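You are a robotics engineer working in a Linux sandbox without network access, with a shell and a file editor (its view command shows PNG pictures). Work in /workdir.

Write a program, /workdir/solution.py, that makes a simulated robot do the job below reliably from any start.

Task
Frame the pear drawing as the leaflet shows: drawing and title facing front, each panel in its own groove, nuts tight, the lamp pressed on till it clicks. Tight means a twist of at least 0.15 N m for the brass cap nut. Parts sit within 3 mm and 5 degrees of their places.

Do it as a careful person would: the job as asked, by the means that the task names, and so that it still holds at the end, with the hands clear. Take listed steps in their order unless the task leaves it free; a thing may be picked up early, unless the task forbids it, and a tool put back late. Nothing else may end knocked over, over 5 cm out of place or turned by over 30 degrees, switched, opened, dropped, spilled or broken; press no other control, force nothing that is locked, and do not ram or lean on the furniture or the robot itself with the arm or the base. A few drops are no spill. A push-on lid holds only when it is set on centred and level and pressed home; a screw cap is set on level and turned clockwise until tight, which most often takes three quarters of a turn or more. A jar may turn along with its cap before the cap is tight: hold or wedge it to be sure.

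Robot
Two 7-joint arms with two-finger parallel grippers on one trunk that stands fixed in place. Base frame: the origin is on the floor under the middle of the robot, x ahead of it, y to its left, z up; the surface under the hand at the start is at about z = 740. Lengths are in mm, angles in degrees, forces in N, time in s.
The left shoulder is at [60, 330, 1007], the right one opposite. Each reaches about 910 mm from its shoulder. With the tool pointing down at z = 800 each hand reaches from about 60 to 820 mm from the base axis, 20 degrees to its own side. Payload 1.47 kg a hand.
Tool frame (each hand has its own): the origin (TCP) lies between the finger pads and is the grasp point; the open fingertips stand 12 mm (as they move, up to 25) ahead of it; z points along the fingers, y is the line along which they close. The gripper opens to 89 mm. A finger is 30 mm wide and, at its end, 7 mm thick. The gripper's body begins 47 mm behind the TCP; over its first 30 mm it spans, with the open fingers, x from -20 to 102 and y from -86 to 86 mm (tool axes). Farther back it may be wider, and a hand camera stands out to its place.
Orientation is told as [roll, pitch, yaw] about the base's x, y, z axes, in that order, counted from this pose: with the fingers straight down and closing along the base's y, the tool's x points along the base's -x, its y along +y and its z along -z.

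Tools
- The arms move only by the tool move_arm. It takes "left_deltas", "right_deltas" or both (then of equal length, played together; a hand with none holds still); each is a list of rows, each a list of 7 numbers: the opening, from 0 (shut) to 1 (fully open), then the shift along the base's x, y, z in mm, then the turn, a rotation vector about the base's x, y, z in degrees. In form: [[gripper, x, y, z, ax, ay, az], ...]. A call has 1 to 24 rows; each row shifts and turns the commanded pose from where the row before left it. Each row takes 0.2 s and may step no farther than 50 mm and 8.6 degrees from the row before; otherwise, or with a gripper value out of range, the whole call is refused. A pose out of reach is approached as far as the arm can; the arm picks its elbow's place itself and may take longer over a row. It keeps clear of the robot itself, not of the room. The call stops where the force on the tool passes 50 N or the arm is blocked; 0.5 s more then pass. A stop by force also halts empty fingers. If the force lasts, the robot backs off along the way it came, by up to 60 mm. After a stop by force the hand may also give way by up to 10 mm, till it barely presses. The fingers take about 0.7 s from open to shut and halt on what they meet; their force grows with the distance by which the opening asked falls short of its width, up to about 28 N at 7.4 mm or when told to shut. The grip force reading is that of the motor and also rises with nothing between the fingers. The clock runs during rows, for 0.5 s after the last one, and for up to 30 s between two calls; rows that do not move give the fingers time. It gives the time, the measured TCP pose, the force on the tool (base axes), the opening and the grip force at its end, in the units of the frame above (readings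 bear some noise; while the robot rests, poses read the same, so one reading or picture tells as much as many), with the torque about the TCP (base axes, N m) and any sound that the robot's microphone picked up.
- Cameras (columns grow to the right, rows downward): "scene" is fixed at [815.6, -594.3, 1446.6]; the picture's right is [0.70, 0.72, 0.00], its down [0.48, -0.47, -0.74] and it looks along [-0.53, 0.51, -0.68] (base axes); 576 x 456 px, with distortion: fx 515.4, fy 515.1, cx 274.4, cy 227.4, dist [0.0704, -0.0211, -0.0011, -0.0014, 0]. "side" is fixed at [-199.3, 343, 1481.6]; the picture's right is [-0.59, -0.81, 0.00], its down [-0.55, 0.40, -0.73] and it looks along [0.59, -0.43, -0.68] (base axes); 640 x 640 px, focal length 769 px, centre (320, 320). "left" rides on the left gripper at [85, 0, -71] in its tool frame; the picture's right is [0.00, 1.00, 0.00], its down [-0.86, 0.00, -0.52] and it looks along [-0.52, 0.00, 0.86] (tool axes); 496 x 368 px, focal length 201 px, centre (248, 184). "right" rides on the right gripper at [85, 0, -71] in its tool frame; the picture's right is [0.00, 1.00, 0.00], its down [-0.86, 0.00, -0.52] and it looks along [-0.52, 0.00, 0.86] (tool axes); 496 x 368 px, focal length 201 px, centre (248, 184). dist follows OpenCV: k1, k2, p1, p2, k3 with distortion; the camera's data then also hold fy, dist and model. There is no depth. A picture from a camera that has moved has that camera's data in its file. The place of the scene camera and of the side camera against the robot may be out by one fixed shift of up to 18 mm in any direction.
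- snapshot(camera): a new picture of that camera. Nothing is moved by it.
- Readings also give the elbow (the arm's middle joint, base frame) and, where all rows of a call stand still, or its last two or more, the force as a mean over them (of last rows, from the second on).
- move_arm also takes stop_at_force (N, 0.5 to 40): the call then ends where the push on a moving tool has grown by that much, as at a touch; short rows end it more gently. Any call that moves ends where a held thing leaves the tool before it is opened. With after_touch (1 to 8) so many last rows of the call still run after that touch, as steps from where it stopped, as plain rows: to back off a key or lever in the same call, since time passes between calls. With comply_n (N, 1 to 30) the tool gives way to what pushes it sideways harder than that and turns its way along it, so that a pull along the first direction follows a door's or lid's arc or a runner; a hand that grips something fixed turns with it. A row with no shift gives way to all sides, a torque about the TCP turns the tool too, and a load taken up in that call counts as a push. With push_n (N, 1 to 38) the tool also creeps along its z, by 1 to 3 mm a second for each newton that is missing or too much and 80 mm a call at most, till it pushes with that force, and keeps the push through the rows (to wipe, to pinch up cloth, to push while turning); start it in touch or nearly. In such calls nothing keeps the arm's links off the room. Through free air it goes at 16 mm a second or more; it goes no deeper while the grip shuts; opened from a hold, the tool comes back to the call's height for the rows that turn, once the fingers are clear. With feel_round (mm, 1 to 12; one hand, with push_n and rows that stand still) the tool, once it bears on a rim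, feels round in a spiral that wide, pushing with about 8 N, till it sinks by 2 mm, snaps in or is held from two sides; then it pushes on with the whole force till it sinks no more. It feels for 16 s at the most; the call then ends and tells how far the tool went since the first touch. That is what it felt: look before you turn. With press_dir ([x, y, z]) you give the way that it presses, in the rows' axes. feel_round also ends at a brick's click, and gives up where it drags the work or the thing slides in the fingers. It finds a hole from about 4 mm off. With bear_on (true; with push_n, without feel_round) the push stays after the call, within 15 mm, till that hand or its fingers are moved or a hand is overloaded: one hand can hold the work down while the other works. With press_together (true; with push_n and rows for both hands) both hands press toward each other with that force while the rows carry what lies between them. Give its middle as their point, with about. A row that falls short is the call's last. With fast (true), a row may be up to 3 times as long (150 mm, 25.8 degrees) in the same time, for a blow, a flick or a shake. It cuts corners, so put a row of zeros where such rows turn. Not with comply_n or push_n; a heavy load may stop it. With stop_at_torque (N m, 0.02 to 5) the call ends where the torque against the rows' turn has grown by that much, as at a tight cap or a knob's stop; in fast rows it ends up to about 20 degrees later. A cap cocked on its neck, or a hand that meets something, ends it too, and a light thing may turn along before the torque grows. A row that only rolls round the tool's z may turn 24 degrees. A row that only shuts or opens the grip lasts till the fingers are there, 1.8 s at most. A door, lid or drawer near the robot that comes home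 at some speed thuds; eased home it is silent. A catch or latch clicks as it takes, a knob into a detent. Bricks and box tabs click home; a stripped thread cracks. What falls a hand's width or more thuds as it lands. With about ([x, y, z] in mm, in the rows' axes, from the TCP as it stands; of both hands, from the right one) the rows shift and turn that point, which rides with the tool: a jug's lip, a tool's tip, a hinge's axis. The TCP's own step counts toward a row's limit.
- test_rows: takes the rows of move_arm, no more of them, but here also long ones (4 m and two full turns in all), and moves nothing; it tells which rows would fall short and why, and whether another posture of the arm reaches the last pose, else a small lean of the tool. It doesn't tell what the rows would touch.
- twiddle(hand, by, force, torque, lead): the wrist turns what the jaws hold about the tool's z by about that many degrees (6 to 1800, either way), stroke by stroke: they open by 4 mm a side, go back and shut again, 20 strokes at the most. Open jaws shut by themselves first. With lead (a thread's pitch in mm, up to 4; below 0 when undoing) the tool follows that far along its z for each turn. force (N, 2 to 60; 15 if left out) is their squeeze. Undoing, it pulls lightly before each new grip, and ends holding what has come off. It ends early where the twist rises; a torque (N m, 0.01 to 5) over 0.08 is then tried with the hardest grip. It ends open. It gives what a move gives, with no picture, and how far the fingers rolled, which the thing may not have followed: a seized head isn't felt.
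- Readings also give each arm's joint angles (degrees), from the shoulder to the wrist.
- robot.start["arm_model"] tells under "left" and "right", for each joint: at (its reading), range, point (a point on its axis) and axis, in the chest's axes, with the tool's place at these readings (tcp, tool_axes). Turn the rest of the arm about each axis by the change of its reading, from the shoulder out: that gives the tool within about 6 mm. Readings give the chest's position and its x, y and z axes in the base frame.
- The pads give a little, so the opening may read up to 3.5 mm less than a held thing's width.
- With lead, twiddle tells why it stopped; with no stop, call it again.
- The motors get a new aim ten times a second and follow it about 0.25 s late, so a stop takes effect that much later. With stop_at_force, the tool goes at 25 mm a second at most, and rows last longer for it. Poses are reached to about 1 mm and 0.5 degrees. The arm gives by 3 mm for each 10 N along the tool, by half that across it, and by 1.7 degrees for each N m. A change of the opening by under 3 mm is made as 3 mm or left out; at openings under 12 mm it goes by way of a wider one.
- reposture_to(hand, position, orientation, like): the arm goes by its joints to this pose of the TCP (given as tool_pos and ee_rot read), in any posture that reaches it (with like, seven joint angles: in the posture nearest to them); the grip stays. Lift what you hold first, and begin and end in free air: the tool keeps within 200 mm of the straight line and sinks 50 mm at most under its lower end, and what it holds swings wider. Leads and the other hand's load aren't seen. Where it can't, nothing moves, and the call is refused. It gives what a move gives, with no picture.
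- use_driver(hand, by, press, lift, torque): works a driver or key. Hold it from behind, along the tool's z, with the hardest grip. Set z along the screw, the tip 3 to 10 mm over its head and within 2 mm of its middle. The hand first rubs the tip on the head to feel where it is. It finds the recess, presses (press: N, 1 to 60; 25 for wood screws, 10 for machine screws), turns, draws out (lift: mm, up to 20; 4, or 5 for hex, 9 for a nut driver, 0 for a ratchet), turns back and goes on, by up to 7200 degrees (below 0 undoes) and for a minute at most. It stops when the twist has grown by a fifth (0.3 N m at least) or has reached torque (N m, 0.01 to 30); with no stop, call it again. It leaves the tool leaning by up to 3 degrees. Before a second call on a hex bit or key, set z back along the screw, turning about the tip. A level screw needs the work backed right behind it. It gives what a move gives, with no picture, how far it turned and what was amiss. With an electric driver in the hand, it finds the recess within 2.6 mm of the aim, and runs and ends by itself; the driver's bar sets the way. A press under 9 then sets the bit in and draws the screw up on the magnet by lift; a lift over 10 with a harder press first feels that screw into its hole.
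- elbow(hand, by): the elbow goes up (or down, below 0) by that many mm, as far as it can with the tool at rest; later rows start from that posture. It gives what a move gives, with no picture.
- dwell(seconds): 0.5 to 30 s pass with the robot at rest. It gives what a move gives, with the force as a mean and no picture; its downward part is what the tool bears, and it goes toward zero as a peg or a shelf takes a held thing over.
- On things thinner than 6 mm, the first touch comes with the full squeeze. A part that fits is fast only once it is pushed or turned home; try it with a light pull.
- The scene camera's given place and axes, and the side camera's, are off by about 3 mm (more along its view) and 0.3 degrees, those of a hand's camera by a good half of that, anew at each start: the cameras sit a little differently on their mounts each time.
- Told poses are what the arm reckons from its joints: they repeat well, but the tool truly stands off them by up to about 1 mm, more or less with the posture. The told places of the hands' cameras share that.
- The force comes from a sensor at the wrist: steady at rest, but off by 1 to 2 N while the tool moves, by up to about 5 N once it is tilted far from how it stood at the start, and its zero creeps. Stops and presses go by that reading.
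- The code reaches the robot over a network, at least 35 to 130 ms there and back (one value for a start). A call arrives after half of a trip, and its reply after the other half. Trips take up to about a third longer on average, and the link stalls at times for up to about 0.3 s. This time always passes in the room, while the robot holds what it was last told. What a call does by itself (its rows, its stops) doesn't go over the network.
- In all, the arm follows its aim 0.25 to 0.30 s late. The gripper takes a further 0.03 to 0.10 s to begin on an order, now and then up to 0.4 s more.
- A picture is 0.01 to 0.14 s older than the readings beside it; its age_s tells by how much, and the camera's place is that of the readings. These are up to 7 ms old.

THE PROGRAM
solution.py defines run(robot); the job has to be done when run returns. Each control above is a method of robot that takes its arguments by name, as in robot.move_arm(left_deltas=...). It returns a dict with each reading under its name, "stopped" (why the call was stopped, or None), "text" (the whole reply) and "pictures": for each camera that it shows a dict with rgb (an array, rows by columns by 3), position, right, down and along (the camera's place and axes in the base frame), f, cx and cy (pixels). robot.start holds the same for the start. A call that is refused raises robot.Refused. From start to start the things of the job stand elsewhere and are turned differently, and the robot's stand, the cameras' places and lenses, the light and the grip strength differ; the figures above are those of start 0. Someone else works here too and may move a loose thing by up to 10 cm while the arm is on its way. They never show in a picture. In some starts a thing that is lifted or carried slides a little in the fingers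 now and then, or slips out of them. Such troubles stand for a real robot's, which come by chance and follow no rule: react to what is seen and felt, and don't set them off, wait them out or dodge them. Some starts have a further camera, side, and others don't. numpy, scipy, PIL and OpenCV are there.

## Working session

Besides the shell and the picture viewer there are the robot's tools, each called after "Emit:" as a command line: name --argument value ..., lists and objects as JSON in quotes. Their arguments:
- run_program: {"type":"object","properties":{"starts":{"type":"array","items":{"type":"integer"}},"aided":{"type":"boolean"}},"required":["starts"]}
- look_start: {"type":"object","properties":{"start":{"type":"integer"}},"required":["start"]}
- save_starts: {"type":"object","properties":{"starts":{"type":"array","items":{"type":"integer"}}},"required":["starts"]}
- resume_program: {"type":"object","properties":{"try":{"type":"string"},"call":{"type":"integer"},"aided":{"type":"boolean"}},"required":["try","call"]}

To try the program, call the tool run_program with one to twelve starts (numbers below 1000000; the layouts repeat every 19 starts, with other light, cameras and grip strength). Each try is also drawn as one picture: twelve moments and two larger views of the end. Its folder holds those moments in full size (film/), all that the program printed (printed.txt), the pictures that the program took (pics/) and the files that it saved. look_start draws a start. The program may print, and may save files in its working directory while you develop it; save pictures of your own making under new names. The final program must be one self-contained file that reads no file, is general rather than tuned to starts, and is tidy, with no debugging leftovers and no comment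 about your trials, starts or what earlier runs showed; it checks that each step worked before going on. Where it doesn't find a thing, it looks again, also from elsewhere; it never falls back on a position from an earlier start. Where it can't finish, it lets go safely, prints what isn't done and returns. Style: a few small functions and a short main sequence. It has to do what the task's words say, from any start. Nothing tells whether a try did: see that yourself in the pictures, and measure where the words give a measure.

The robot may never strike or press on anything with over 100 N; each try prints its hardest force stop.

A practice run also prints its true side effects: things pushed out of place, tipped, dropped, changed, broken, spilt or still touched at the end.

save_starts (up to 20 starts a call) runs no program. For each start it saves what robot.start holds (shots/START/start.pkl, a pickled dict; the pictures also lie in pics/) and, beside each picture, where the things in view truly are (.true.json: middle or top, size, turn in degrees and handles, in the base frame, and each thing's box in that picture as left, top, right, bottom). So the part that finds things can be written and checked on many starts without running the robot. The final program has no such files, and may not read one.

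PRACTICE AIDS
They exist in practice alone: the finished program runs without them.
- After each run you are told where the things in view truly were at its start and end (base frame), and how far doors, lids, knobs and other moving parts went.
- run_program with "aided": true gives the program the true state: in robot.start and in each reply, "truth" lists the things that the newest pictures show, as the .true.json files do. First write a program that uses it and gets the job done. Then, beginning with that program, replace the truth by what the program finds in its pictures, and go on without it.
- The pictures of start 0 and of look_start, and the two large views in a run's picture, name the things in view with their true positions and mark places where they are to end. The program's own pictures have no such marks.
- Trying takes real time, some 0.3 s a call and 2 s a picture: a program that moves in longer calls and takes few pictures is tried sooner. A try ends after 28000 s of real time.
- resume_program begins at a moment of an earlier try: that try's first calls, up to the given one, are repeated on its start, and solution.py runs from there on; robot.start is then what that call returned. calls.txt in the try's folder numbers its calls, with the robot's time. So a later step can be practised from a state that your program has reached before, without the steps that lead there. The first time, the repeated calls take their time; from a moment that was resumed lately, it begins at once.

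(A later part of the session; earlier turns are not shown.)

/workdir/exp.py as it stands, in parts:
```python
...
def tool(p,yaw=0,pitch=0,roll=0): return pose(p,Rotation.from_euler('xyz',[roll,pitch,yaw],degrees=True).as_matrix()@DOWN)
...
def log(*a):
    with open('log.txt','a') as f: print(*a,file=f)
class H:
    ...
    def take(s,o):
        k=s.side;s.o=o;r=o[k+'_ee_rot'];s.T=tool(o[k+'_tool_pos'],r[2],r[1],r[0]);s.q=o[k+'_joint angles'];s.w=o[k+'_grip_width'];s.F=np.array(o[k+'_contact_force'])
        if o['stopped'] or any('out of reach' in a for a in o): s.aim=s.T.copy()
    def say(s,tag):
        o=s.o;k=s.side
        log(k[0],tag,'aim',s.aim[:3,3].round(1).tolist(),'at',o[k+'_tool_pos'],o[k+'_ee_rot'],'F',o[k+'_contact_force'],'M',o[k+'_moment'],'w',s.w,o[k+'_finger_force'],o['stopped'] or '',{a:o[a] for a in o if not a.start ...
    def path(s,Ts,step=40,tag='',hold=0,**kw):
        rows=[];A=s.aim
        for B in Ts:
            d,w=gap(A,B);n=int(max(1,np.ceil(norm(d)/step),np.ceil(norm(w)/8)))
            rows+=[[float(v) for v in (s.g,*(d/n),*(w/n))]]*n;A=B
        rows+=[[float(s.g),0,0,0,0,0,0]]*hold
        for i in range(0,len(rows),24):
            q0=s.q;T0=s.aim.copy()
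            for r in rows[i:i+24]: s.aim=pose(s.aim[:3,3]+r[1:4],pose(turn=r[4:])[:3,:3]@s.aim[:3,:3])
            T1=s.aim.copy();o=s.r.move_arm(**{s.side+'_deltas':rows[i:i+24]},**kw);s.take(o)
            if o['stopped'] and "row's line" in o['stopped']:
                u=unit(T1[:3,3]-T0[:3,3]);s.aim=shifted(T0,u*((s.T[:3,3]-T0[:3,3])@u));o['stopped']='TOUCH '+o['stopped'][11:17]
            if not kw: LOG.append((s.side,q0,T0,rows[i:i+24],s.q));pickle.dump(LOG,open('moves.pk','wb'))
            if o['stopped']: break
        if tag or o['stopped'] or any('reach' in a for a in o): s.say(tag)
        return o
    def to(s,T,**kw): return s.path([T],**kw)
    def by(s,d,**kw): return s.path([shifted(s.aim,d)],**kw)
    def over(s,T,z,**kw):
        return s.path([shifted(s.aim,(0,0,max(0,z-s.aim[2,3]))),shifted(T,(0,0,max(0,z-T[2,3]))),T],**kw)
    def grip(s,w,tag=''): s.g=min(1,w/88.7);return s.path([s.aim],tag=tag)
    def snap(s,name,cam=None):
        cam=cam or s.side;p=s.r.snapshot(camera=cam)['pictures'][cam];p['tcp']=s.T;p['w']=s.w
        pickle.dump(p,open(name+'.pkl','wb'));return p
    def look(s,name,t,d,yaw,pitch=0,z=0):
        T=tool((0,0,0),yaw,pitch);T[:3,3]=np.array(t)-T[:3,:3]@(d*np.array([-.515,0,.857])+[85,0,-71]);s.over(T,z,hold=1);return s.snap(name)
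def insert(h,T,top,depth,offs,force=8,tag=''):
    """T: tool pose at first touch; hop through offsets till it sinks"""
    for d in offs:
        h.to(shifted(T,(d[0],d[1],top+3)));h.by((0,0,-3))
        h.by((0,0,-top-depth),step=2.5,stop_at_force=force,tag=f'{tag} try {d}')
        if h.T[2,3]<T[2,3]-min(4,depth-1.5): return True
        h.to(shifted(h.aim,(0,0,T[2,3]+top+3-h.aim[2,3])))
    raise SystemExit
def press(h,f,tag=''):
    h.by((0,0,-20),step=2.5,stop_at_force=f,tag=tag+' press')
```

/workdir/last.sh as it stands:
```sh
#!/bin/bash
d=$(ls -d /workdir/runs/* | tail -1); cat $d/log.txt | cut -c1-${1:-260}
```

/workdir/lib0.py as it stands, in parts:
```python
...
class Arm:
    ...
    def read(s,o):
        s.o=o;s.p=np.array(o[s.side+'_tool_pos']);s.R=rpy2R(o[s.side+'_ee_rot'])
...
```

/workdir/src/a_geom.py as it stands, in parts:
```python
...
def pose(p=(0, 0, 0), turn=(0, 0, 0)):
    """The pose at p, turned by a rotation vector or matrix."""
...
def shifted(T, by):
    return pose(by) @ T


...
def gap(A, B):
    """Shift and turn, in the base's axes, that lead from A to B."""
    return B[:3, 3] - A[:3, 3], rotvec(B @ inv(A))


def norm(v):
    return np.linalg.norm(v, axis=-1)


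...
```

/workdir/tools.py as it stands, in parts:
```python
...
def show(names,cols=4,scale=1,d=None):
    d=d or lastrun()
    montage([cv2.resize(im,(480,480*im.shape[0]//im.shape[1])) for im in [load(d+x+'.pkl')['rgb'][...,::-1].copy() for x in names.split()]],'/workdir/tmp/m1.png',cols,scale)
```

```bash
cd /workdir && ./last.sh 200 | head -60
```

```text
A [-0.9, 0.7, 0.2] [0.0, -0.0, 0.2]
clock: 136.5
left_tool_pos: [399.1, 240.7, 1020.2]
left_ee_rot: [0.0, 0.0, 90.2]
left_contact_force: [-0.1, -0.3, 0.4]
left_moment: [0.04, 0.0, 0.01]
left_grip_width: 88.8
left_finger_force: 0.0
left_joint angles: [37.8, -26.5, -19.2, 132.0, -8.8, 73.4, -66.8]
left_elbow: [2.2, 396.0, 1291.1]
right_tool_pos: [300.2, -399.4, 1119.9]
right_ee_rot: [0.0, -0.2, -89.9]
right_contact_force: [0.2, -0.4, 0.0]
right_moment: [0.05, 0.02, 0.02]
right_grip_width: 40.4
right_finger_force: 0.0
right_joint angles: [49.5, -58.0, -30.9, 124.9, -27.2, 107.2, -66.7]
right_elbow: [-65.0, -517.8, 1200.1]
left joints allow a turn about the tool's z of: [170.0, -260.0]
chest position: [0.1, -0.3, 1006.9]
chest axes: [[1.0, -0.0001, -0.0001], [0.0001, 1.0, 0.0001], [0.0001, -0.0001, 1.0]]
B [-1.4, 0.1, 0.5] [-0.1, -0.1, 0.1]
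 still [-1.5, 0.6, 0.2] [-0.1, -0.1, 0.1]
 down [-1.3, 1.0, 0.5] [-0.1, -0.1, 0.1]
 down f [-1.1, 0.7, 0.7] [-0.1, -0.1, 0.1]
 up [-1.1, 1.0, 0.2] [-0.1, -0.1, 0.1]
A [-2.1, 1.4, 0.3] [-0.1, -0.1, 0.1]
 grip [-1.7, 1.1, 0.5] [-0.1, -0.1, 0.1]
 snap [-1.3, 0.7, 0.3] [-0.1, -0.1, 0.1]
 hold [-1.5, 0.9, 0.3] [-0.1, -0.1, 0.1]
B [-2.0, 0.6, -0.4] [-0.1, -0.1, 0.1]
 still [-2.1, 1.2, -0.5] [-0.1, -0.1, 0.1]
 down [-1.8, 1.0, -0.1] [-0.1, -0.1, 0.1]
 down f [-1.7, 1.2, -0.0] [-0.1, -0.1, 0.1]
 up [-2.1, 1.4, -1.1] [-0.1, -0.1, 0.1]
A [-1.0, 0.9, -0.3] [-0.1, -0.1, 0.1]
 grip [-1.0, 0.9, -0.3] [-0.1, -0.1, 0.1]
 snap [-1.1, 0.8, -0.2] [-0.1, -0.1, 0.1]
 hold [-1.4, 0.6, 0.1] [-0.1, -0.1, 0.1]
B [-1.7, 2.1, -0.2] [-0.1, -0.1, 0.1]
 still [-1.7, 2.0, -0.3] [-0.1, -0.1, 0.1]
 down [-1.8, 2.0, -0.0] [-0.1, -0.1, 0.1]
 down f [-1.6, 1.7, 0.1] [-0.1, -0.1, 0.1]
 up [-1.7, 2.3, -0.5] [-0.1, -0.1, 0.1]
A [-1.3, 1.4, -0.5] [-0.1, -0.1, 0.1]
 grip [-2.6, 1.2, -0.4] [-0.1, -0.1, 0.1]
 snap [-2.3, 1.3, -0.7] [-0.1, -0.1, 0.1]
 hold [-2.7, 2.0, -0.7] [-0.1, -0.1, 0.1]
```

```bash
cd /workdir && python - <<'E'
s=open('exp.py').read()
s=s.replace("rows=[];A=s.aim\n","rows=[];s.aim=s.T.copy();A=s.aim\n")
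open('exp.py','w').write(s)
E
cat > solution.py <<'E'
exec(open('/workdir/exp.py').read())
def run(robot):
    L=H(robot,'left');R=H(robot,'right')
    L.to(tool((400,240,1020),90));L.grip(22)
    for i,(x,gx) in enumerate([(468.5,11.25),(378.5,3.75),(338,-3.75),(423.5,-11.25)]):
        L.to(tool((x,240,960),90),hold=1);L.snap(f'd{i}');L.to(tool((x,240,908.6),90),step=15);L.grip(0,'panel');L.by((0,0,40),step=10);L.by((0,0,175),step=25)
        T=tool((405+gx,-45,1090.6),90)
        L.to(shifted(T,(0,0,33)),step=25);L.to(shifted(T,(0,0,8)),hold=1);L.snap(f'e{i}')
        if i==0: R.look('r0',(405,-151,935),150,-140,-30,1150)
        R.snap(f'es{i}')
        insert(L,T,5,12,[(0,0),(0,-1.5),(0,1.5),(1,0),(-1,0),(0,3),(0,-3)],force=5,tag='panel')
        L.to(tool((405+gx,-45,958.5),90),step=10,stop_at_force=10,tag='down')
        L.grip(22,'open');L.by((0,0,60));L.snap(f'g{i}')
        L.to(tool((x,240,1018),90))
E
sed -i '/r0/d;/es{i}/d' solution.py
```

```text
(no output)
```

Emit:
resume_program --try "012_start16" --call 102

```text
start 16: the program ran to its end; ended at 241 s after 70 calls; force stops 0; side effects: none; picture: runs/015_start16/film.png
truly, at the start (base frame, mm): short bottom rail middle [249.0, 25.0, 754.0], turned -80.0 degrees; grooved post middle [465.0, -255.0, 853.0], turned -90.0 degrees; grooved post middle [477.0, -373.0, 766.0], turned -92.0 degrees; clear pane middle [423.0, 240.0, 824.0], turned -90.0 degrees; window mount middle [337.0, 240.0, 824.0], turned -90.0 degrees; pear drawing middle [378.0, 240.0, 824.0], turned -90.0 degrees; backing board middle [468.0, 240.0, 824.0], turned -90.0 degrees; long top rail middle [234.0, -264.0, 767.0], turned 107.0 degrees; lamp arm middle [455.0, -400.0, 778.0], turned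 -90.0 degrees; title plate middle [260.0, 245.0, 763.0], turned -90.0 degrees; brass cap nut middle [389.0, -245.0, 756.0], turned 150.0 degrees; brass cap nut middle [370.0, -305.0, 756.0], turned -90.0 degrees; picture lamp middle [322.0, -363.0, 754.0], turned 91.0 degrees; frame plinth middle [400.0, -45.0, 762.0], turned -90.0 degrees; green parts board middle [365.0, -45.0, 758.0], turned -90.0 degrees; framing leaflet middle [687.0, -81.0, 873.0], turned -89.0 degrees
truly, at the end (base frame, mm): short bottom rail middle [405.0, -45.0, 776.0], turned -90.0 degrees; grooved post middle [405.0, -151.0, 857.0], turned 90.0 degrees; grooved post middle [405.0, 61.0, 857.0], turned -90.0 degrees; clear pane middle [393.0, -46.0, 858.0], turned -90.0 degrees; window mount middle [401.0, -46.0, 858.0], turned -90.0 degrees; pear drawing middle [409.0, -45.0, 858.0], turned -90.0 degrees; backing board middle [416.0, -46.0, 858.0], turned -90.0 degrees; long top rail middle [234.0, -264.0, 767.0], turned 107.0 degrees; lamp arm middle [455.0, -400.0, 778.0], turned -90.0 degrees; title plate middle [260.0, 245.0, 763.0], turned -90.0 degrees; brass cap nut middle [389.0, -245.0, 756.0], turned 150.0 degrees; brass cap nut middle [370.0, -305.0, 756.0], turned -90.0 degrees; picture lamp middle [322.0, -363.0, 754.0], turned 91.0 degrees; green parts board middle [365.0, -45.0, 758.0], turned -90.0 degrees; frame plinth middle [400.0, -45.0, 762.0], turned -90.0 degrees
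```

```bash
cd /workdir && ./last.sh 200 | head -30;python -c "
from tools import *
show('e0 e1 e2 e3 g0 g1 g2 g3',4)"
```

```text
l panel aim [468.5, 240.0, 908.6] at [468.8, 239.2, 908.8] [-0.1, 0.0, 90.0] F [0.4, -0.8, 0.5] M [0.07, -0.04, 0.0] w 2.8 25.2  {}
l panel try (0, 0) aim [416.3, -45.0, 1078.6] at [416.1, -44.2, 1078.5] [-0.1, 0.0, 90.0] F [0.3, -0.4, -0.1] M [0.05, 0.04, 0.01] w 2.8 25.3  {}
l down aim [416.3, -45.0, 958.5] at [416.3, -45.7, 958.7] [0.2, 0.3, 90.0] F [0.6, 0.5, 0.0] M [-0.05, 0.05, 0.02] w 2.8 25.4  {}
l open aim [416.3, -45.0, 958.5] at [416.8, -45.2, 958.8] [0.3, -0.4, 90.0] F [0.3, -0.1, 0.7] M [0.02, 0.02, 0.02] w 22.0 0.0  {}
l panel aim [378.5, 240.0, 908.6] at [379.1, 239.7, 908.9] [0.0, 0.0, 90.0] F [0.3, 0.2, 0.7] M [0.04, -0.06, -0.01] w 2.8 24.7  {}
l panel try (0, 0) aim [408.7, -45.0, 1078.6] at [409.2, -44.7, 1079.1] [0.0, 0.0, 90.3] F [-0.1, -0.1, -0.3] M [0.0, 0.01, 0.01] w 2.8 25.0  {}
l down aim [408.7, -45.0, 958.5] at [409.0, -44.6, 957.9] [-0.3, 0.3, 89.9] F [0.0, -0.6, -0.1] M [0.08, 0.06, 0.04] w 2.8 25.2  {}
l open aim [408.7, -45.0, 958.5] at [408.3, -45.3, 957.7] [0.1, 0.0, 89.9] F [0.0, 0.0, 0.2] M [0.01, 0.01, 0.02] w 22.0 0.1  {}
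l panel aim [338.0, 240.0, 908.6] at [338.2, 240.2, 909.0] [0.2, -0.2, 89.9] F [-0.2, 0.2, 1.2] M [0.11, 0.02, 0.03] w 2.8 24.9  {}
l panel try (0, 0) aim [401.2, -45.0, 1078.6] at [401.5, -45.1, 1078.4] [-0.3, -0.3, 90.3] F [0.2, -0.3, 0.3] M [0.04, 0.05, 0.0] w 2.8 25.0  {}
l down aim [401.3, -45.0, 958.5] at [401.7, -44.8, 958.3] [0.1, 0.0, 90.3] F [-0.2, -0.2, 0.2] M [0.02, -0.05, 0.01] w 2.8 24.5  {}
l open aim [401.3, -45.0, 958.5] at [401.7, -44.8, 958.4] [0.1, 0.0, 89.8] F [-0.1, 0.0, 0.6] M [0.0, -0.03, 0.03] w 22.0 0.2  {}
l panel aim [423.5, 240.0, 908.6] at [423.8, 239.8, 909.1] [-0.1, 0.0, 89.8] F [0.8, 0.2, 0.7] M [-0.06, -0.03, 0.05] w 2.8 25.3  {}
l panel try (0, 0) aim [393.8, -45.0, 1078.6] at [393.4, -45.2, 1078.9] [-0.1, -0.1, 89.9] F [0.3, -0.3, -0.2] M [0.04, 0.03, 0.02] w 2.8 25.3  {}
l down aim [393.8, -45.0, 958.5] at [393.9, -44.8, 957.9] [0.3, 0.3, 89.9] F [0.1, -0.3, -0.7] M [0.05, -0.05, 0.04] w 2.8 25.6  {}
l open aim [393.8, -45.0, 958.5] at [393.1, -45.6, 958.5] [-0.1, -0.1, 89.9] F [0.4, -0.3, 0.6] M [0.06, 0.06, 0.02] w 22.0 0.1  {}
```

```bash
cd /workdir
python - <<'E'
s=open('/workdir/exp.py').read()
s=s.replace("d,w=gap(A,B);n=","d,w=gap(A,B);w=w*(norm(w)>.35);d=d*(norm(d)>.01);n=")
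open('/workdir/exp.py','w').write(s)
E
cat > solution.py <<'E'
exec(open('/workdir/exp.py').read())
def run(robot):
    L=H(robot,'left');R=H(robot,'right')
    L.to(tool((300,420,1120),90))
    R.grip(60);R.over(tool((234,-264,830),-73),1050);R.to(tool((234,-264,772),-73),step=15);R.grip(0,'rail');R.by((0,0,240),step=20)
    T=tool((405,-45,986),-90)
    R.to(shifted(T,(0,0,25)),step=25);R.snap('a0')
    insert(R,T,5,10,[(0,0),(1.5,0),(-1.5,0),(0,1.5),(0,-1.5)],force=5,tag='rail');press(R,10);press(R,15)
    R.grip(60,'open');R.by((0,0,70));R.snap('a1')
    R.grip(40);R.over(tool((389,-245,830),-90),1030);R.snap('a2');R.to(tool((389,-245,774),-90),step=15);R.grip(0,'nut');R.snap('a3');R.by((0,0,240),step=20)
    T=tool((405,-151,988),-90)
    R.to(shifted(T,(0,0,15)),step=25);R.snap('a4');R.to(shifted(T,(0,0,5)))
    R.by((0,0,-20),step=2.5,stop_at_force=4,tag='touch')
    for k in range(5):
        o=robot.move_arm(right_deltas=[[0,0,0,0,0,0,-15]]*3,push_n=5,stop_at_torque=0.25);R.take(o);R.say('turn')
E
```

```text
(no output)
```

Emit:
resume_program --try "015_start16" --call 172

```text
start 16: the program ran to its end; ended at 282 s after 32 calls; force stops 2, the hardest at 67 N; side effects: frame left is still touched; picture: runs/016_start16/film.png
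truly, at the start (base frame, mm): short bottom rail middle [249.0, 25.0, 754.0], turned -80.0 degrees; grooved post middle [465.0, -255.0, 853.0], turned -90.0 degrees; grooved post middle [477.0, -373.0, 766.0], turned -92.0 degrees; clear pane middle [423.0, 240.0, 824.0], turned -90.0 degrees; window mount middle [337.0, 240.0, 824.0], turned -90.0 degrees; pear drawing middle [378.0, 240.0, 824.0], turned -90.0 degrees; backing board middle [468.0, 240.0, 824.0], turned -90.0 degrees; long top rail middle [234.0, -264.0, 767.0], turned 107.0 degrees; lamp arm middle [455.0, -400.0, 778.0], turned -90.0 degrees; title plate middle [260.0, 245.0, 763.0], turned -90.0 degrees; brass cap nut middle [389.0, -245.0, 756.0], turned 150.0 degrees; brass cap nut middle [370.0, -305.0, 756.0], turned -90.0 degrees; picture lamp middle [322.0, -363.0, 754.0], turned 91.0 degrees; frame plinth middle [400.0, -45.0, 762.0], turned -90.0 degrees; green parts board middle [365.0, -45.0, 758.0], turned -90.0 degrees; framing leaflet middle [687.0, -81.0, 873.0], turned -89.0 degrees
truly, at the end (base frame, mm): short bottom rail middle [406.0, -45.0, 776.0], turned -90.0 degrees; grooved post middle [407.0, -159.0, 858.0], turned 90.0 degrees; grooved post middle [412.0, 67.0, 859.0], turned -90.0 degrees; clear pane middle [367.0, -24.0, 857.0], turned -120.0 degrees; window mount middle [405.0, -47.0, 858.0], turned -91.0 degrees; pear drawing middle [413.0, -47.0, 858.0], turned -91.0 degrees; backing board middle [420.0, -46.0, 858.0], turned -91.0 degrees; long top rail middle [268.0, -37.0, 767.0], turned 87.0 degrees; lamp arm middle [455.0, -400.0, 778.0], turned -90.0 degrees; title plate middle [260.0, 245.0, 763.0], turned -90.0 degrees; brass cap nut middle [389.0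, -245.0, 756.0], turned 150.0 degrees; brass cap nut middle [370.0, -305.0, 756.0], turned -90.0 degrees; picture lamp middle [322.0, -363.0, 754.0], turned 91.0 degrees; frame plinth middle [400.0, -45.0, 762.0], turned -90.0 degrees; green parts board middle [365.0, -45.0, 758.0], turned -90.0 degrees; framing leaflet middle [687.0, -81.0, 873.0], turned -89.0 degrees
```

```bash
cd /workdir && ./last.sh 300 | head -30;python -c "
from tools import *
show('a0 a1 a2 a3 a4',3)"
```

```text
r rail aim [234.0, -264.0, 772.0] at [234.6, -263.5, 772.5] [-0.1, 0.1, -73.0] F [-2.3, 0.8, 5.4] M [-0.14, -0.01, -0.24] w 40.0 28.1  {}
r rail try (0, 0) aim [405.0, -45.0, 976.0] at [405.0, -44.9, 976.1] [0.0, -0.1, -90.1] F [-1.6, -0.6, 1.8] M [0.02, -0.06, 0.0] w 40.0 27.8  {}
r  press aim [405.0, -44.9, 971.1] at [405.5, -44.5, 971.1] [0.3, 0.1, -89.9] F [-1.9, -0.1, 0.9] M [0.05, -0.03, 0.02] w 40.0 27.4 TOUCH row 6  {}
r  press aim [405.5, -44.5, 970.3] at [406.0, -44.3, 970.3] [0.3, 0.1, -89.7] F [-1.6, 0.0, -0.6] M [0.01, 0.03, 0.02] w 40.0 28.3 TOUCH row 6  {}
r open aim [405.5, -44.5, 970.3] at [405.2, -44.8, 971.0] [-0.1, 0.1, -90.2] F [-1.4, 0.2, 2.6] M [-0.02, -0.1, 0.02] w 60.4 0.2  {}
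r  aim [397.9, -232.5, 859.2] at [397.9, -232.5, 859.2] [2.3, 5.6, -87.9] F [-1.5, 1.1, -0.9] M [-0.13, -0.17, -0.02] w 40.4 0.0 stopped in row 12 (right hand): the force on the tool passed its limit at 56 N (the readings are from after the stop); the commanded pose is now the measured one {}
r  aim [404.9, -230.2, 854.1] at [404.9, -230.2, 854.1] [4.2, 8.3, -87.5] F [-0.1, 0.4, -0.3] M [-0.05, -0.01, -0.01] w 40.4 0.1 stopped in row 4 (right hand): the force on the tool passed its limit at 67 N (the readings are from after the stop); the commanded pose is now the measured one {}
r nut aim [404.9, -230.2, 854.1] at [406.2, -231.3, 855.3] [4.3, 7.4, -87.8] F [-0.1, 0.3, 3.3] M [0.18, 0.02, 0.02] w 0.0 20.4  {}
r touch aim [405.0, -151.0, 973.0] at [405.4, -150.2, 973.6] [-0.1, 0.1, -90.2] F [0.3, 0.2, 0.4] M [-0.04, 0.04, 0.0] w 0.0 20.1  {}
r turn aim [405.0, -151.0, 973.0] at [404.8, -150.4, 966.8] [0.1, 0.1, -135.3] F [0.1, 0.2, 0.4] M [-0.03, 0.01, 0.01] w 0.0 19.6  {}
r turn aim [405.0, -151.0, 973.0] at [405.3, -149.8, 961.5] [0.0, 0.1, 179.7] F [0.3, 0.0, 0.3] M [-0.01, 0.04, 0.01] w 0.0 19.9  {}
r turn aim [405.0, -151.0, 973.0] at [405.5, -150.0, 960.1] [-0.1, 0.1, 134.6] F [-0.2, 1.1, 3.1] M [-0.01, -0.01, 0.0] w 0.0 20.0  {}
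r turn aim [405.0, -151.0, 973.0] at [406.3, -149.4, 959.8] [-0.2, -0.2, 89.5] F [0.3, 0.4, 5.0] M [-0.01, 0.03, 0.01] w 0.0 22.2  {}
r turn aim [405.0, -151.0, 973.0] at [406.1, -149.9, 959.3] [0.0, 0.1, 44.7] F [0.4, 0.3, 4.8] M [-0.08, 0.09, 0.05] w 0.0 22.2  {}
```

View /workdir/tmp/m1.png

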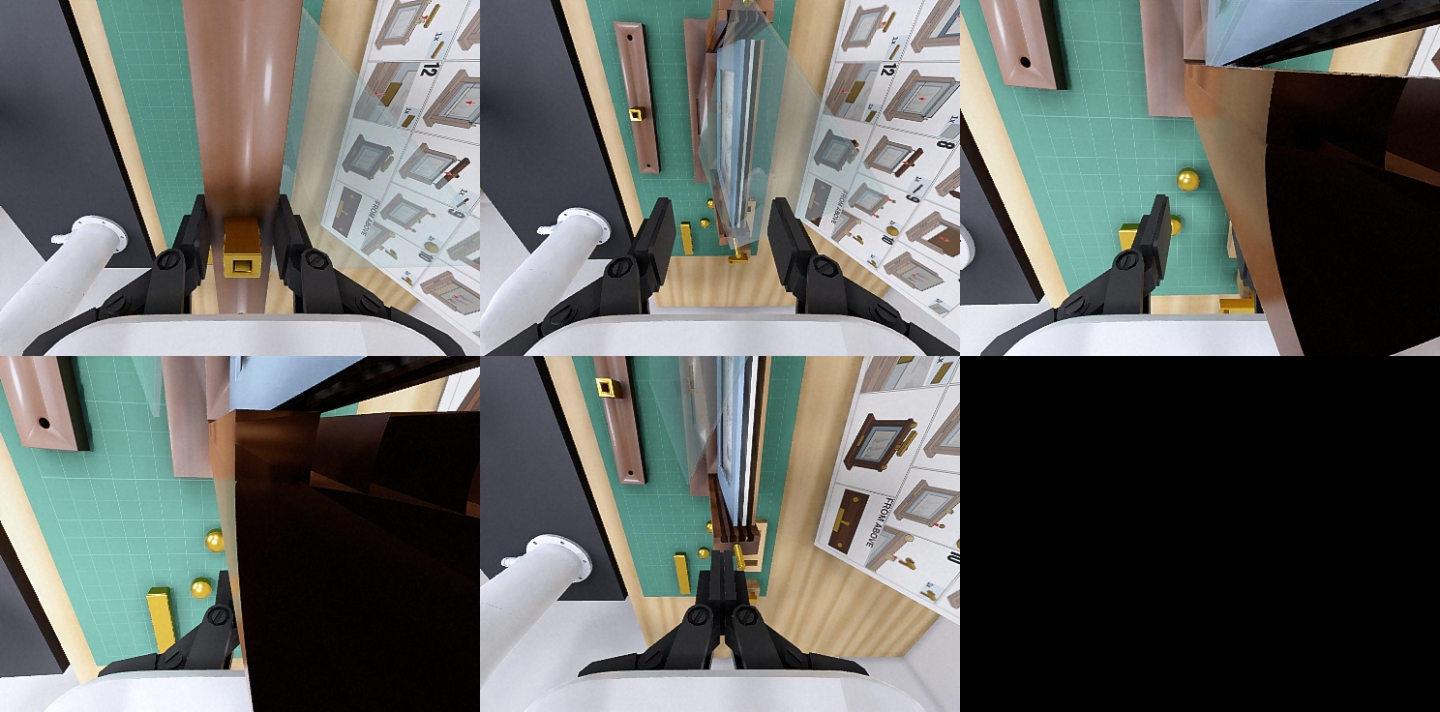

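View /workdir/runs/016_start16/film.png

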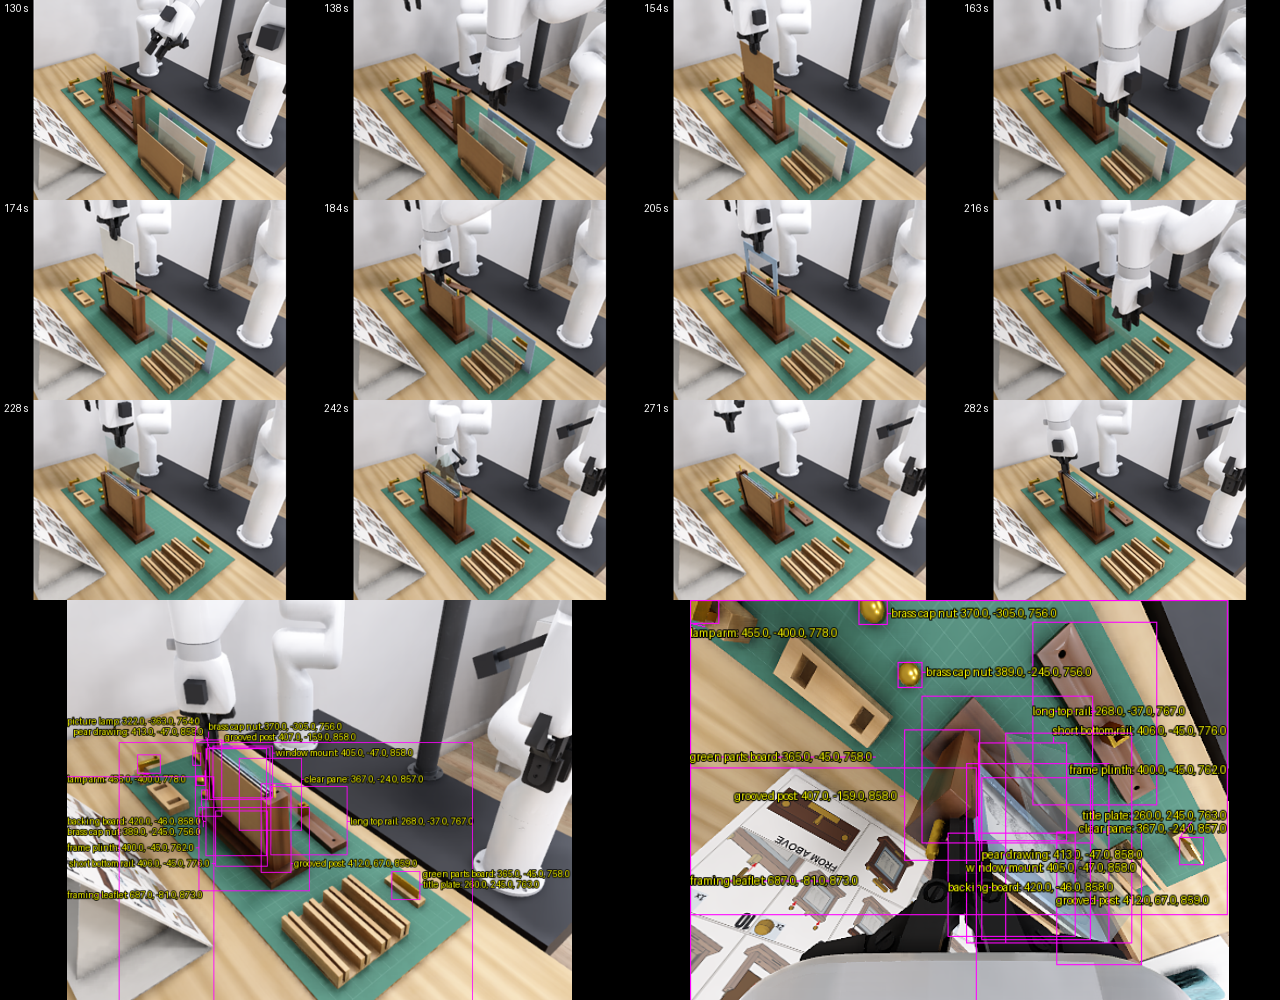

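```bash
cd /workdir && sed -n '160,180p' runs/016_start16/calls.txt | cut -c1-150|tr '\n' ';'; echo;  sed -n '160,180p' runs/015_start16/calls.txt | cut -c1-150|tr '\n' ';'; ls runs/016_start16/film; cat runs/016_start16/printed.txt
```

```text
160 220.4 s move_arm;161 222.5 s move_arm;162 225.5 s move_arm;163 226.5 s move_arm;164 226.6 s snapshot;165 227.4 s move_arm;166 228.3 s move_arm;167 229.4 s move_arm;168 231.5 s move_arm;169 232.9 s move_arm;170 233.9 s move_arm;171 234.0 s snapshot;172 236.2 s move_arm;173 238.2 s move_arm;174 239.2 s move_arm;175 242.3 s move_arm;176 244.2 s move_arm;177 245.8 s move_arm;178 248.8 s move_arm;179 251.9 s move_arm;180 251.9 s snapshot;
160 220.4 s move_arm;161 222.5 s move_arm;162 225.5 s move_arm;163 226.5 s move_arm;164 226.6 s snapshot;165 227.4 s move_arm;166 228.3 s move_arm;167 230.3 s move_arm;168 235.7 s move_arm;169 237.1 s move_arm;170 238.2 s move_arm;171 238.2 s snapshot;172 240.6 s move_arm;00_130s.png
01_138s.png
02_154s.png
03_163s.png
04_174s.png
05_184s.png
06_205s.png
07_216s.png
08_228s.png
09_242s.png
10_271s.png
11_282s.png
```

```bash
cd /workdir
cat > solution.py <<'E'
exec(open('/workdir/exp.py').read())
def run(robot):
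    L=H(robot,'left');R=H(robot,'right')
    R.grip(60);R.over(tool((234,-264,830),-73),1050);R.to(tool((234,-264,772),-73),step=15);R.grip(0,'rail');R.by((0,0,240),step=20)
    T=tool((405,-45,986),-90)
    R.to(shifted(T,(0,0,25)),step=25);R.snap('a0')
    insert(R,T,5,10,[(0,0),(1.5,0),(-1.5,0),(0,1.5),(0,-1.5)],force=5,tag='rail');press(R,10);press(R,15)
    R.grip(60,'open');R.by((0,0,70));R.snap('a1')
    R.grip(40);R.path([tool((389,-245,1030),-180),tool((389,-245,1030),-270),tool((389,-245,830),-270)]);R.snap('a2');R.to(tool((389,-245,774),-270),step=15);R.grip(0,'nut');R.snap('a3');R.by((0,0,240),step=20)
    T=tool((405,-151,988),-90)
    R.path([tool((389,-245,1020),-180),shifted(T,(0,0,15))],step=25);R.snap('a4');R.to(shifted(T,(0,0,5)))
    R.by((0,0,-20),step=2.5,stop_at_force=4,tag='touch')
    for k in range(5):
        o=robot.move_arm(right_deltas=[[0,0,0,0,0,0,-15]]*3,push_n=5,stop_at_torque=0.25);R.take(o);R.say('turn')
        if o['stopped']: break
    for k in range(2):
        o=robot.twiddle(hand='right',by=720,torque=.25,lead=1);R.take(o);R.say('tw');log(o['text'][:400])
    R.grip(40);R.by((0,0,40));R.snap('a5')
E
```

```text
(no output)
```

Emit:
resume_program --try "012_start16" --call 102

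```text
start 16: the program ran to its end; ended at 289 s after 37 calls; force stops 0; side effects: none; picture: runs/017_start16/film.png
truly, at the start (base frame, mm): short bottom rail middle [249.0, 25.0, 754.0], turned -80.0 degrees; grooved post middle [465.0, -255.0, 853.0], turned -90.0 degrees; grooved post middle [477.0, -373.0, 766.0], turned -92.0 degrees; clear pane middle [423.0, 240.0, 824.0], turned -90.0 degrees; window mount middle [337.0, 240.0, 824.0], turned -90.0 degrees; pear drawing middle [378.0, 240.0, 824.0], turned -90.0 degrees; backing board middle [468.0, 240.0, 824.0], turned -90.0 degrees; long top rail middle [234.0, -264.0, 767.0], turned 107.0 degrees; lamp arm middle [455.0, -400.0, 778.0], turned -90.0 degrees; title plate middle [260.0, 245.0, 763.0], turned -90.0 degrees; brass cap nut middle [389.0, -245.0, 756.0], turned 150.0 degrees; brass cap nut middle [370.0, -305.0, 756.0], turned -90.0 degrees; picture lamp middle [322.0, -363.0, 754.0], turned 91.0 degrees; frame plinth middle [400.0, -45.0, 762.0], turned -90.0 degrees; green parts board middle [365.0, -45.0, 758.0], turned -90.0 degrees; framing leaflet middle [687.0, -81.0, 873.0], turned -89.0 degrees
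truly, at the end (base frame, mm): short bottom rail middle [405.0, -45.0, 776.0], turned -90.0 degrees; grooved post middle [405.0, -151.0, 857.0], turned 89.0 degrees; grooved post middle [405.0, 61.0, 857.0], turned -90.0 degrees; clear pane middle [425.0, 240.0, 824.0], turned -90.0 degrees; window mount middle [337.0, 240.0, 824.0], turned -90.0 degrees; pear drawing middle [380.0, 240.0, 824.0], turned -90.0 degrees; backing board middle [470.0, 240.0, 824.0], turned -90.0 degrees; long top rail middle [405.0, -45.0, 954.0], turned 90.0 degrees; lamp arm middle [455.0, -400.0, 778.0], turned -90.0 degrees; title plate middle [260.0, 245.0, 763.0], turned -90.0 degrees; brass cap nut middle [405.0, -151.0, 960.0], turned 107.0 degrees; brass cap nut middle [370.0, -305.0, 756.0], turned -90.0 degrees; picture lamp middle [322.0, -363.0, 754.0], turned 91.0 degrees; frame plinth middle [400.0, -45.0, 762.0], turned -90.0 degrees; green parts board middle [365.0, -45.0, 758.0], turned -90.0 degrees; framing leaflet middle [687.0, -81.0, 873.0], turned -89.0 degrees
```

```bash
cd /workdir && ./last.sh 400 | head -50;python -c "
from tools import *
show('a0 a1 a2 a3 a4 a5',3)"
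```

```text
r rail aim [234.0, -264.0, 772.0] at [234.3, -264.4, 772.1] [0.0, 0.0, -72.9] F [-2.0, -1.2, 6.2] M [-0.27, 0.1, 0.1] w 40.0 28.0  {}
r rail try (0, 0) aim [405.0, -45.0, 976.0] at [405.1, -45.5, 976.3] [-0.2, -0.1, -90.2] F [-0.1, -0.3, -0.9] M [0.05, -0.02, 0.02] w 40.0 27.8  {}
r  press aim [405.0, -45.1, 961.5] at [405.3, -44.1, 961.5] [-0.2, 0.1, -90.2] F [-0.1, -0.5, 0.2] M [0.14, -0.03, 0.02] w 40.0 27.8 TOUCH row 9  {}
r  press aim [405.3, -44.1, 961.4] at [406.2, -44.5, 961.4] [-0.2, 0.2, -90.1] F [-0.2, 0.0, 0.3] M [-0.01, -0.01, 0.01] w 40.0 27.4 TOUCH row 5  {}
r open aim [405.3, -44.1, 961.4] at [404.4, -44.6, 961.2] [-0.2, 0.1, -90.1] F [-0.2, 0.1, 0.0] M [-0.02, -0.04, 0.0] w 60.4 0.1  {}
r nut aim [389.0, -245.0, 774.0] at [390.0, -245.3, 774.1] [0.0, 0.2, 90.0] F [0.3, -0.1, 0.2] M [0.0, 0.01, 0.01] w 23.6 27.9  {}
r touch aim [405.0, -150.8, 983.1] at [405.0, -150.6, 983.1] [-0.2, 0.0, -90.1] F [-0.3, -0.1, 0.6] M [-0.03, -0.01, 0.02] w 23.6 27.9 TOUCH row 7  {}
r turn aim [405.0, -150.8, 983.1] at [404.9, -150.1, 982.9] [0.0, 0.1, -135.1] F [-0.5, -0.5, 3.7] M [-0.03, -0.03, 0.03] w 23.6 27.3  {}
r turn aim [405.0, -150.8, 983.1] at [405.0, -151.0, 982.7] [-0.3, 0.3, -179.8] F [-0.4, -0.3, 4.3] M [-0.02, 0.0, 0.03] w 23.6 27.7  {}
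r turn aim [405.0, -150.8, 983.1] at [405.2, -150.7, 982.6] [-0.2, 0.0, 135.0] F [-1.0, -0.6, 4.7] M [-0.06, 0.06, 0.03] w 23.6 27.6  {}
r turn aim [405.0, -150.8, 983.1] at [405.0, -150.4, 982.5] [-0.2, 0.0, 90.0] F [-0.9, -0.2, 4.4] M [0.03, 0.08, 0.04] w 23.6 28.2  {}
r turn aim [405.0, -150.8, 983.1] at [404.9, -150.4, 982.3] [-0.3, -0.2, 45.1] F [-0.3, -0.6, 4.2] M [0.01, 0.04, 0.04] w 23.6 27.8  {}
r tw aim [405.0, -150.8, 983.1] at [404.8, -150.9, 980.4] [0.1, -0.1, -135.7] F [0.1, -0.2, 0.1] M [0.02, 0.01, 0.02] w 35.6 0.0  {'fingers rolled': 720.0, 'strokes': 6}
clock: 244.3
left_tool_pos: [299.8, 399.9, 1120.2]
left_ee_rot: [0.0, -0.1, 0.0]
left_contact_force: [0.1, -0.3, 0.7]
left_mean force: [-0.07, -0.08, 0.68]
left_moment: [0.04, 0.01, 0.02]
left_grip_width: 88.8
left_finger_force: 0.1
left_joint angles: [52.4, -59.8, -31.5, 124.7, -28.5, 108.5, -154.6]
left_elbow: [-59.0, 530.0, 1193.0]
right_tool_pos: [404.8, -150.9, 980.4]
right_ee_rot: [0.1, -0.1
r tw aim [405.0, -150.8, 983.1] at [404.4, -150.9, 978.5] [0.2, 0.0, 44.6] F [0.3, -0.1, 0.3] M [0.0, 0.06, 0.01] w 35.6 0.1  {'fingers rolled': 720.0, 'strokes': 5}
clock: 284.7
left_tool_pos: [299.8, 399.9, 1120.2]
left_ee_rot: [0.0, -0.1, 0.0]
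left_contact_force: [0.0, 0.0, 0.6]
left_mean force: [0.04, 0.04, 0.57]
left_moment: [0.0, 0.01, 0.01]
left_grip_width: 88.8
left_finger_force: 0.0
left_joint angles: [52.4, -59.8, -31.5, 124.7, -28.5, 108.5, -154.6]
left_elbow: [-59.0, 529.1, 1193.0]
right_tool_pos: [404.4, -150.9, 978.5]
right_ee_rot: [0.2, 0.0, 44.
r  aim [404.2, -152.4, 981.3] at [404.2, -152.4, 981.3] [-0.4, 0.1, -34.1] F [0.3, 0.1, 0.4] M [-0.04, 0.05, 0.02] w 39.6 0.0  {'right hand out of reach, approached as far as the arm can': 'row 11 (row 11: joint 2, 7 at its end (1 is at the shoulder); short by 1.0 mm and 8.0 degrees)'}
```

```bash
cd /workdir && cat > solution.py <<'E'
exec(open('/workdir/exp.py').read())
def run(robot):
    L=H(robot,'left');R=H(robot,'right')
    R.grip(60);R.over(tool((234,-264,830),-73),1050);R.to(tool((234,-264,774),-73),step=15);R.grip(0,'rail');R.by((0,0,240),step=20)
    T=tool((405,-45,988),-90)
    R.to(shifted(T,(0,0,25)),step=25)
    insert(R,T,5,10,[(0,0),(1.5,0),(-1.5,0),(0,1.5),(0,-1.5)],force=5,tag='rail');press(R,10)
    R.grip(60,'open');R.by((0,0,70));R.snap('a1')
    R.grip(40);R.path([tool((389,-245,1030),-180),tool((389,-245,1030),-270),tool((389,-245,830),-270)]);R.to(tool((389,-245,774),-270),step=15);R.grip(0,'nut');R.snap('a3');R.by((0,0,240),step=20)
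    T=tool((405,-151,988),-90)
    R.path([tool((389,-245,1020),-180),shifted(T,(0,0,15))],step=25);R.snap('a4');R.to(shifted(T,(0,0,5)))
    R.by((0,0,-20),step=2.5,stop_at_force=4,tag='touch')
    for k in range(3):
        o=robot.twiddle(hand='right',by=1800,torque=.25,lead=1);R.take(o);R.aim=R.T;R.say('tw');log(o['clock'],[l for l in o['text'].split('\n') if not l.startswith(('left','right','chest'))])
        if o['fingers rolled']<1790: break
    R.grip(40);R.by((0,0,50));R.snap('a5')
    R.to(tool((405,-151,1050),-180));R.grip(26)
    R.over(tool((475,-400,860),-180),1050);R.snap('b0');R.to(tool((475,-400,812),-180),step=15);R.grip(0,'arm');R.snap('b1');R.by((0,0,40),step=10);R.by((0,0,220),step=20)
    T=tool((405,-45,975+63),-180)
    R.to(shifted(T,(0,0,25)),step=25);R.snap('b2')
    insert(R,T,5,10,[(0,0),(1.5,0),(-1.5,0),(0,1.5),(0,-1.5)],force=5,tag='arm');press(R,10);press(R,15)
    R.grip(26,'open');R.by((0,0,80));R.snap('b3');R.to(tool((405,-45,1100),-90));R.snap('b4');R.grip(42)
    R.over(tool((322,-363,830),-89),1100);R.snap('c0');R.to(tool((322,-363,774),-89),step=15);R.grip(0,'lamp');R.snap('c1');R.by((0,0,300),step=20)
    R.to(tool((366,-45,1060),-90),step=25);R.snap('c2')
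    R.by((0,0,-50),step=2.5,stop_at_force=5,tag='touch');press(R,12);press(R,20);R.snap('c3')
    R.grip(42,'open');R.by((0,0,60));R.grip(0);R.by((0,0,-35));R.by((0,0,-50),step=2.5,stop_at_force=20,tag='push');press(R,30);press(R,38);R.by((0,0,60));R.grip(80);R.snap('c4')
    L.to(tool((380,480,1150),0))
    R.path([tool((300,0,1130),-45),tool((270,150,1000),0,-25),tool((241,235,860),0,-25)]);R.snap('d0');R.to(tool((251.2,245,810),0,-25));R.snap('d1');R.to(tool((251.2,245,783.9),0,-25),step=10);R.grip(0,'title');R.by((0,0,60),step=10);R.snap('d2')
    R.path([tool((251,-45,850),0,-25),tool((360.2,-45,820),0,-25)],step=25);R.snap('d3')
    T=tool((360.2,-45,801.9),0,-25)
    insert(R,T,5,6,[(0,0),(1.5,0),(-1.5,0),(0,1.5),(0,-1.5)],force=4,tag='title');press(R,6)
    R.grip(80,'open');R.to(R.aim@pose((0,0,-60)));R.snap('d4')
E
```

```text
(no output)
```

Emit:
resume_program --try "012_start16" --call 102

```text
start 16: the program ran to its end; ended at 342 s after 98 calls; force stops 1, the hardest at 52 N; side effects: none; picture: runs/018_start16/film.png
truly, at the start (base frame, mm): short bottom rail middle [249.0, 25.0, 754.0], turned -80.0 degrees; grooved post middle [465.0, -255.0, 853.0], turned -90.0 degrees; grooved post middle [477.0, -373.0, 766.0], turned -92.0 degrees; clear pane middle [423.0, 240.0, 824.0], turned -90.0 degrees; window mount middle [337.0, 240.0, 824.0], turned -90.0 degrees; pear drawing middle [378.0, 240.0, 824.0], turned -90.0 degrees; backing board middle [468.0, 240.0, 824.0], turned -90.0 degrees; long top rail middle [234.0, -264.0, 767.0], turned 107.0 degrees; lamp arm middle [455.0, -400.0, 778.0], turned -90.0 degrees; title plate middle [260.0, 245.0, 763.0], turned -90.0 degrees; brass cap nut middle [389.0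, -245.0, 756.0], turned 150.0 degrees; brass cap nut middle [370.0, -305.0, 756.0], turned -90.0 degrees; picture lamp middle [322.0, -363.0, 754.0], turned 91.0 degrees; frame plinth middle [400.0, -45.0, 762.0], turned -90.0 degrees; green parts board middle [365.0, -45.0, 758.0], turned -90.0 degrees; framing leaflet middle [687.0, -81.0, 873.0], turned -89.0 degrees
truly, at the end (base frame, mm): short bottom rail middle [405.0, -45.0, 776.0], turned -90.0 degrees; grooved post middle [405.0, -151.0, 857.0], turned 89.0 degrees; grooved post middle [405.0, 61.0, 857.0], turned -90.0 degrees; clear pane middle [425.0, 240.0, 824.0], turned -90.0 degrees; window mount middle [337.0, 240.0, 824.0], turned -90.0 degrees; pear drawing middle [380.0, 240.0, 824.0], turned -90.0 degrees; backing board middle [470.0, 240.0, 824.0], turned -90.0 degrees; long top rail middle [406.0, -45.0, 954.0], turned 90.0 degrees; lamp arm middle [386.0, -44.0, 978.0], turned -90.0 degrees; title plate middle [274.0, 245.0, 756.0], turned -90.0 degrees; brass cap nut middle [405.0, -151.0, 962.0], turned -58.0 degrees; brass cap nut middle [370.0, -305.0, 756.0], turned -90.0 degrees; picture lamp middle [367.0, -44.0, 1005.0], turned 91.0 degrees; frame plinth middle [400.0, -45.0, 762.0], turned -90.0 degrees; green parts board middle [365.0, -45.0, 758.0], turned -90.0 degrees; framing leaflet middle [687.0, -81.0, 873.0], turned -89.0 degrees
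```

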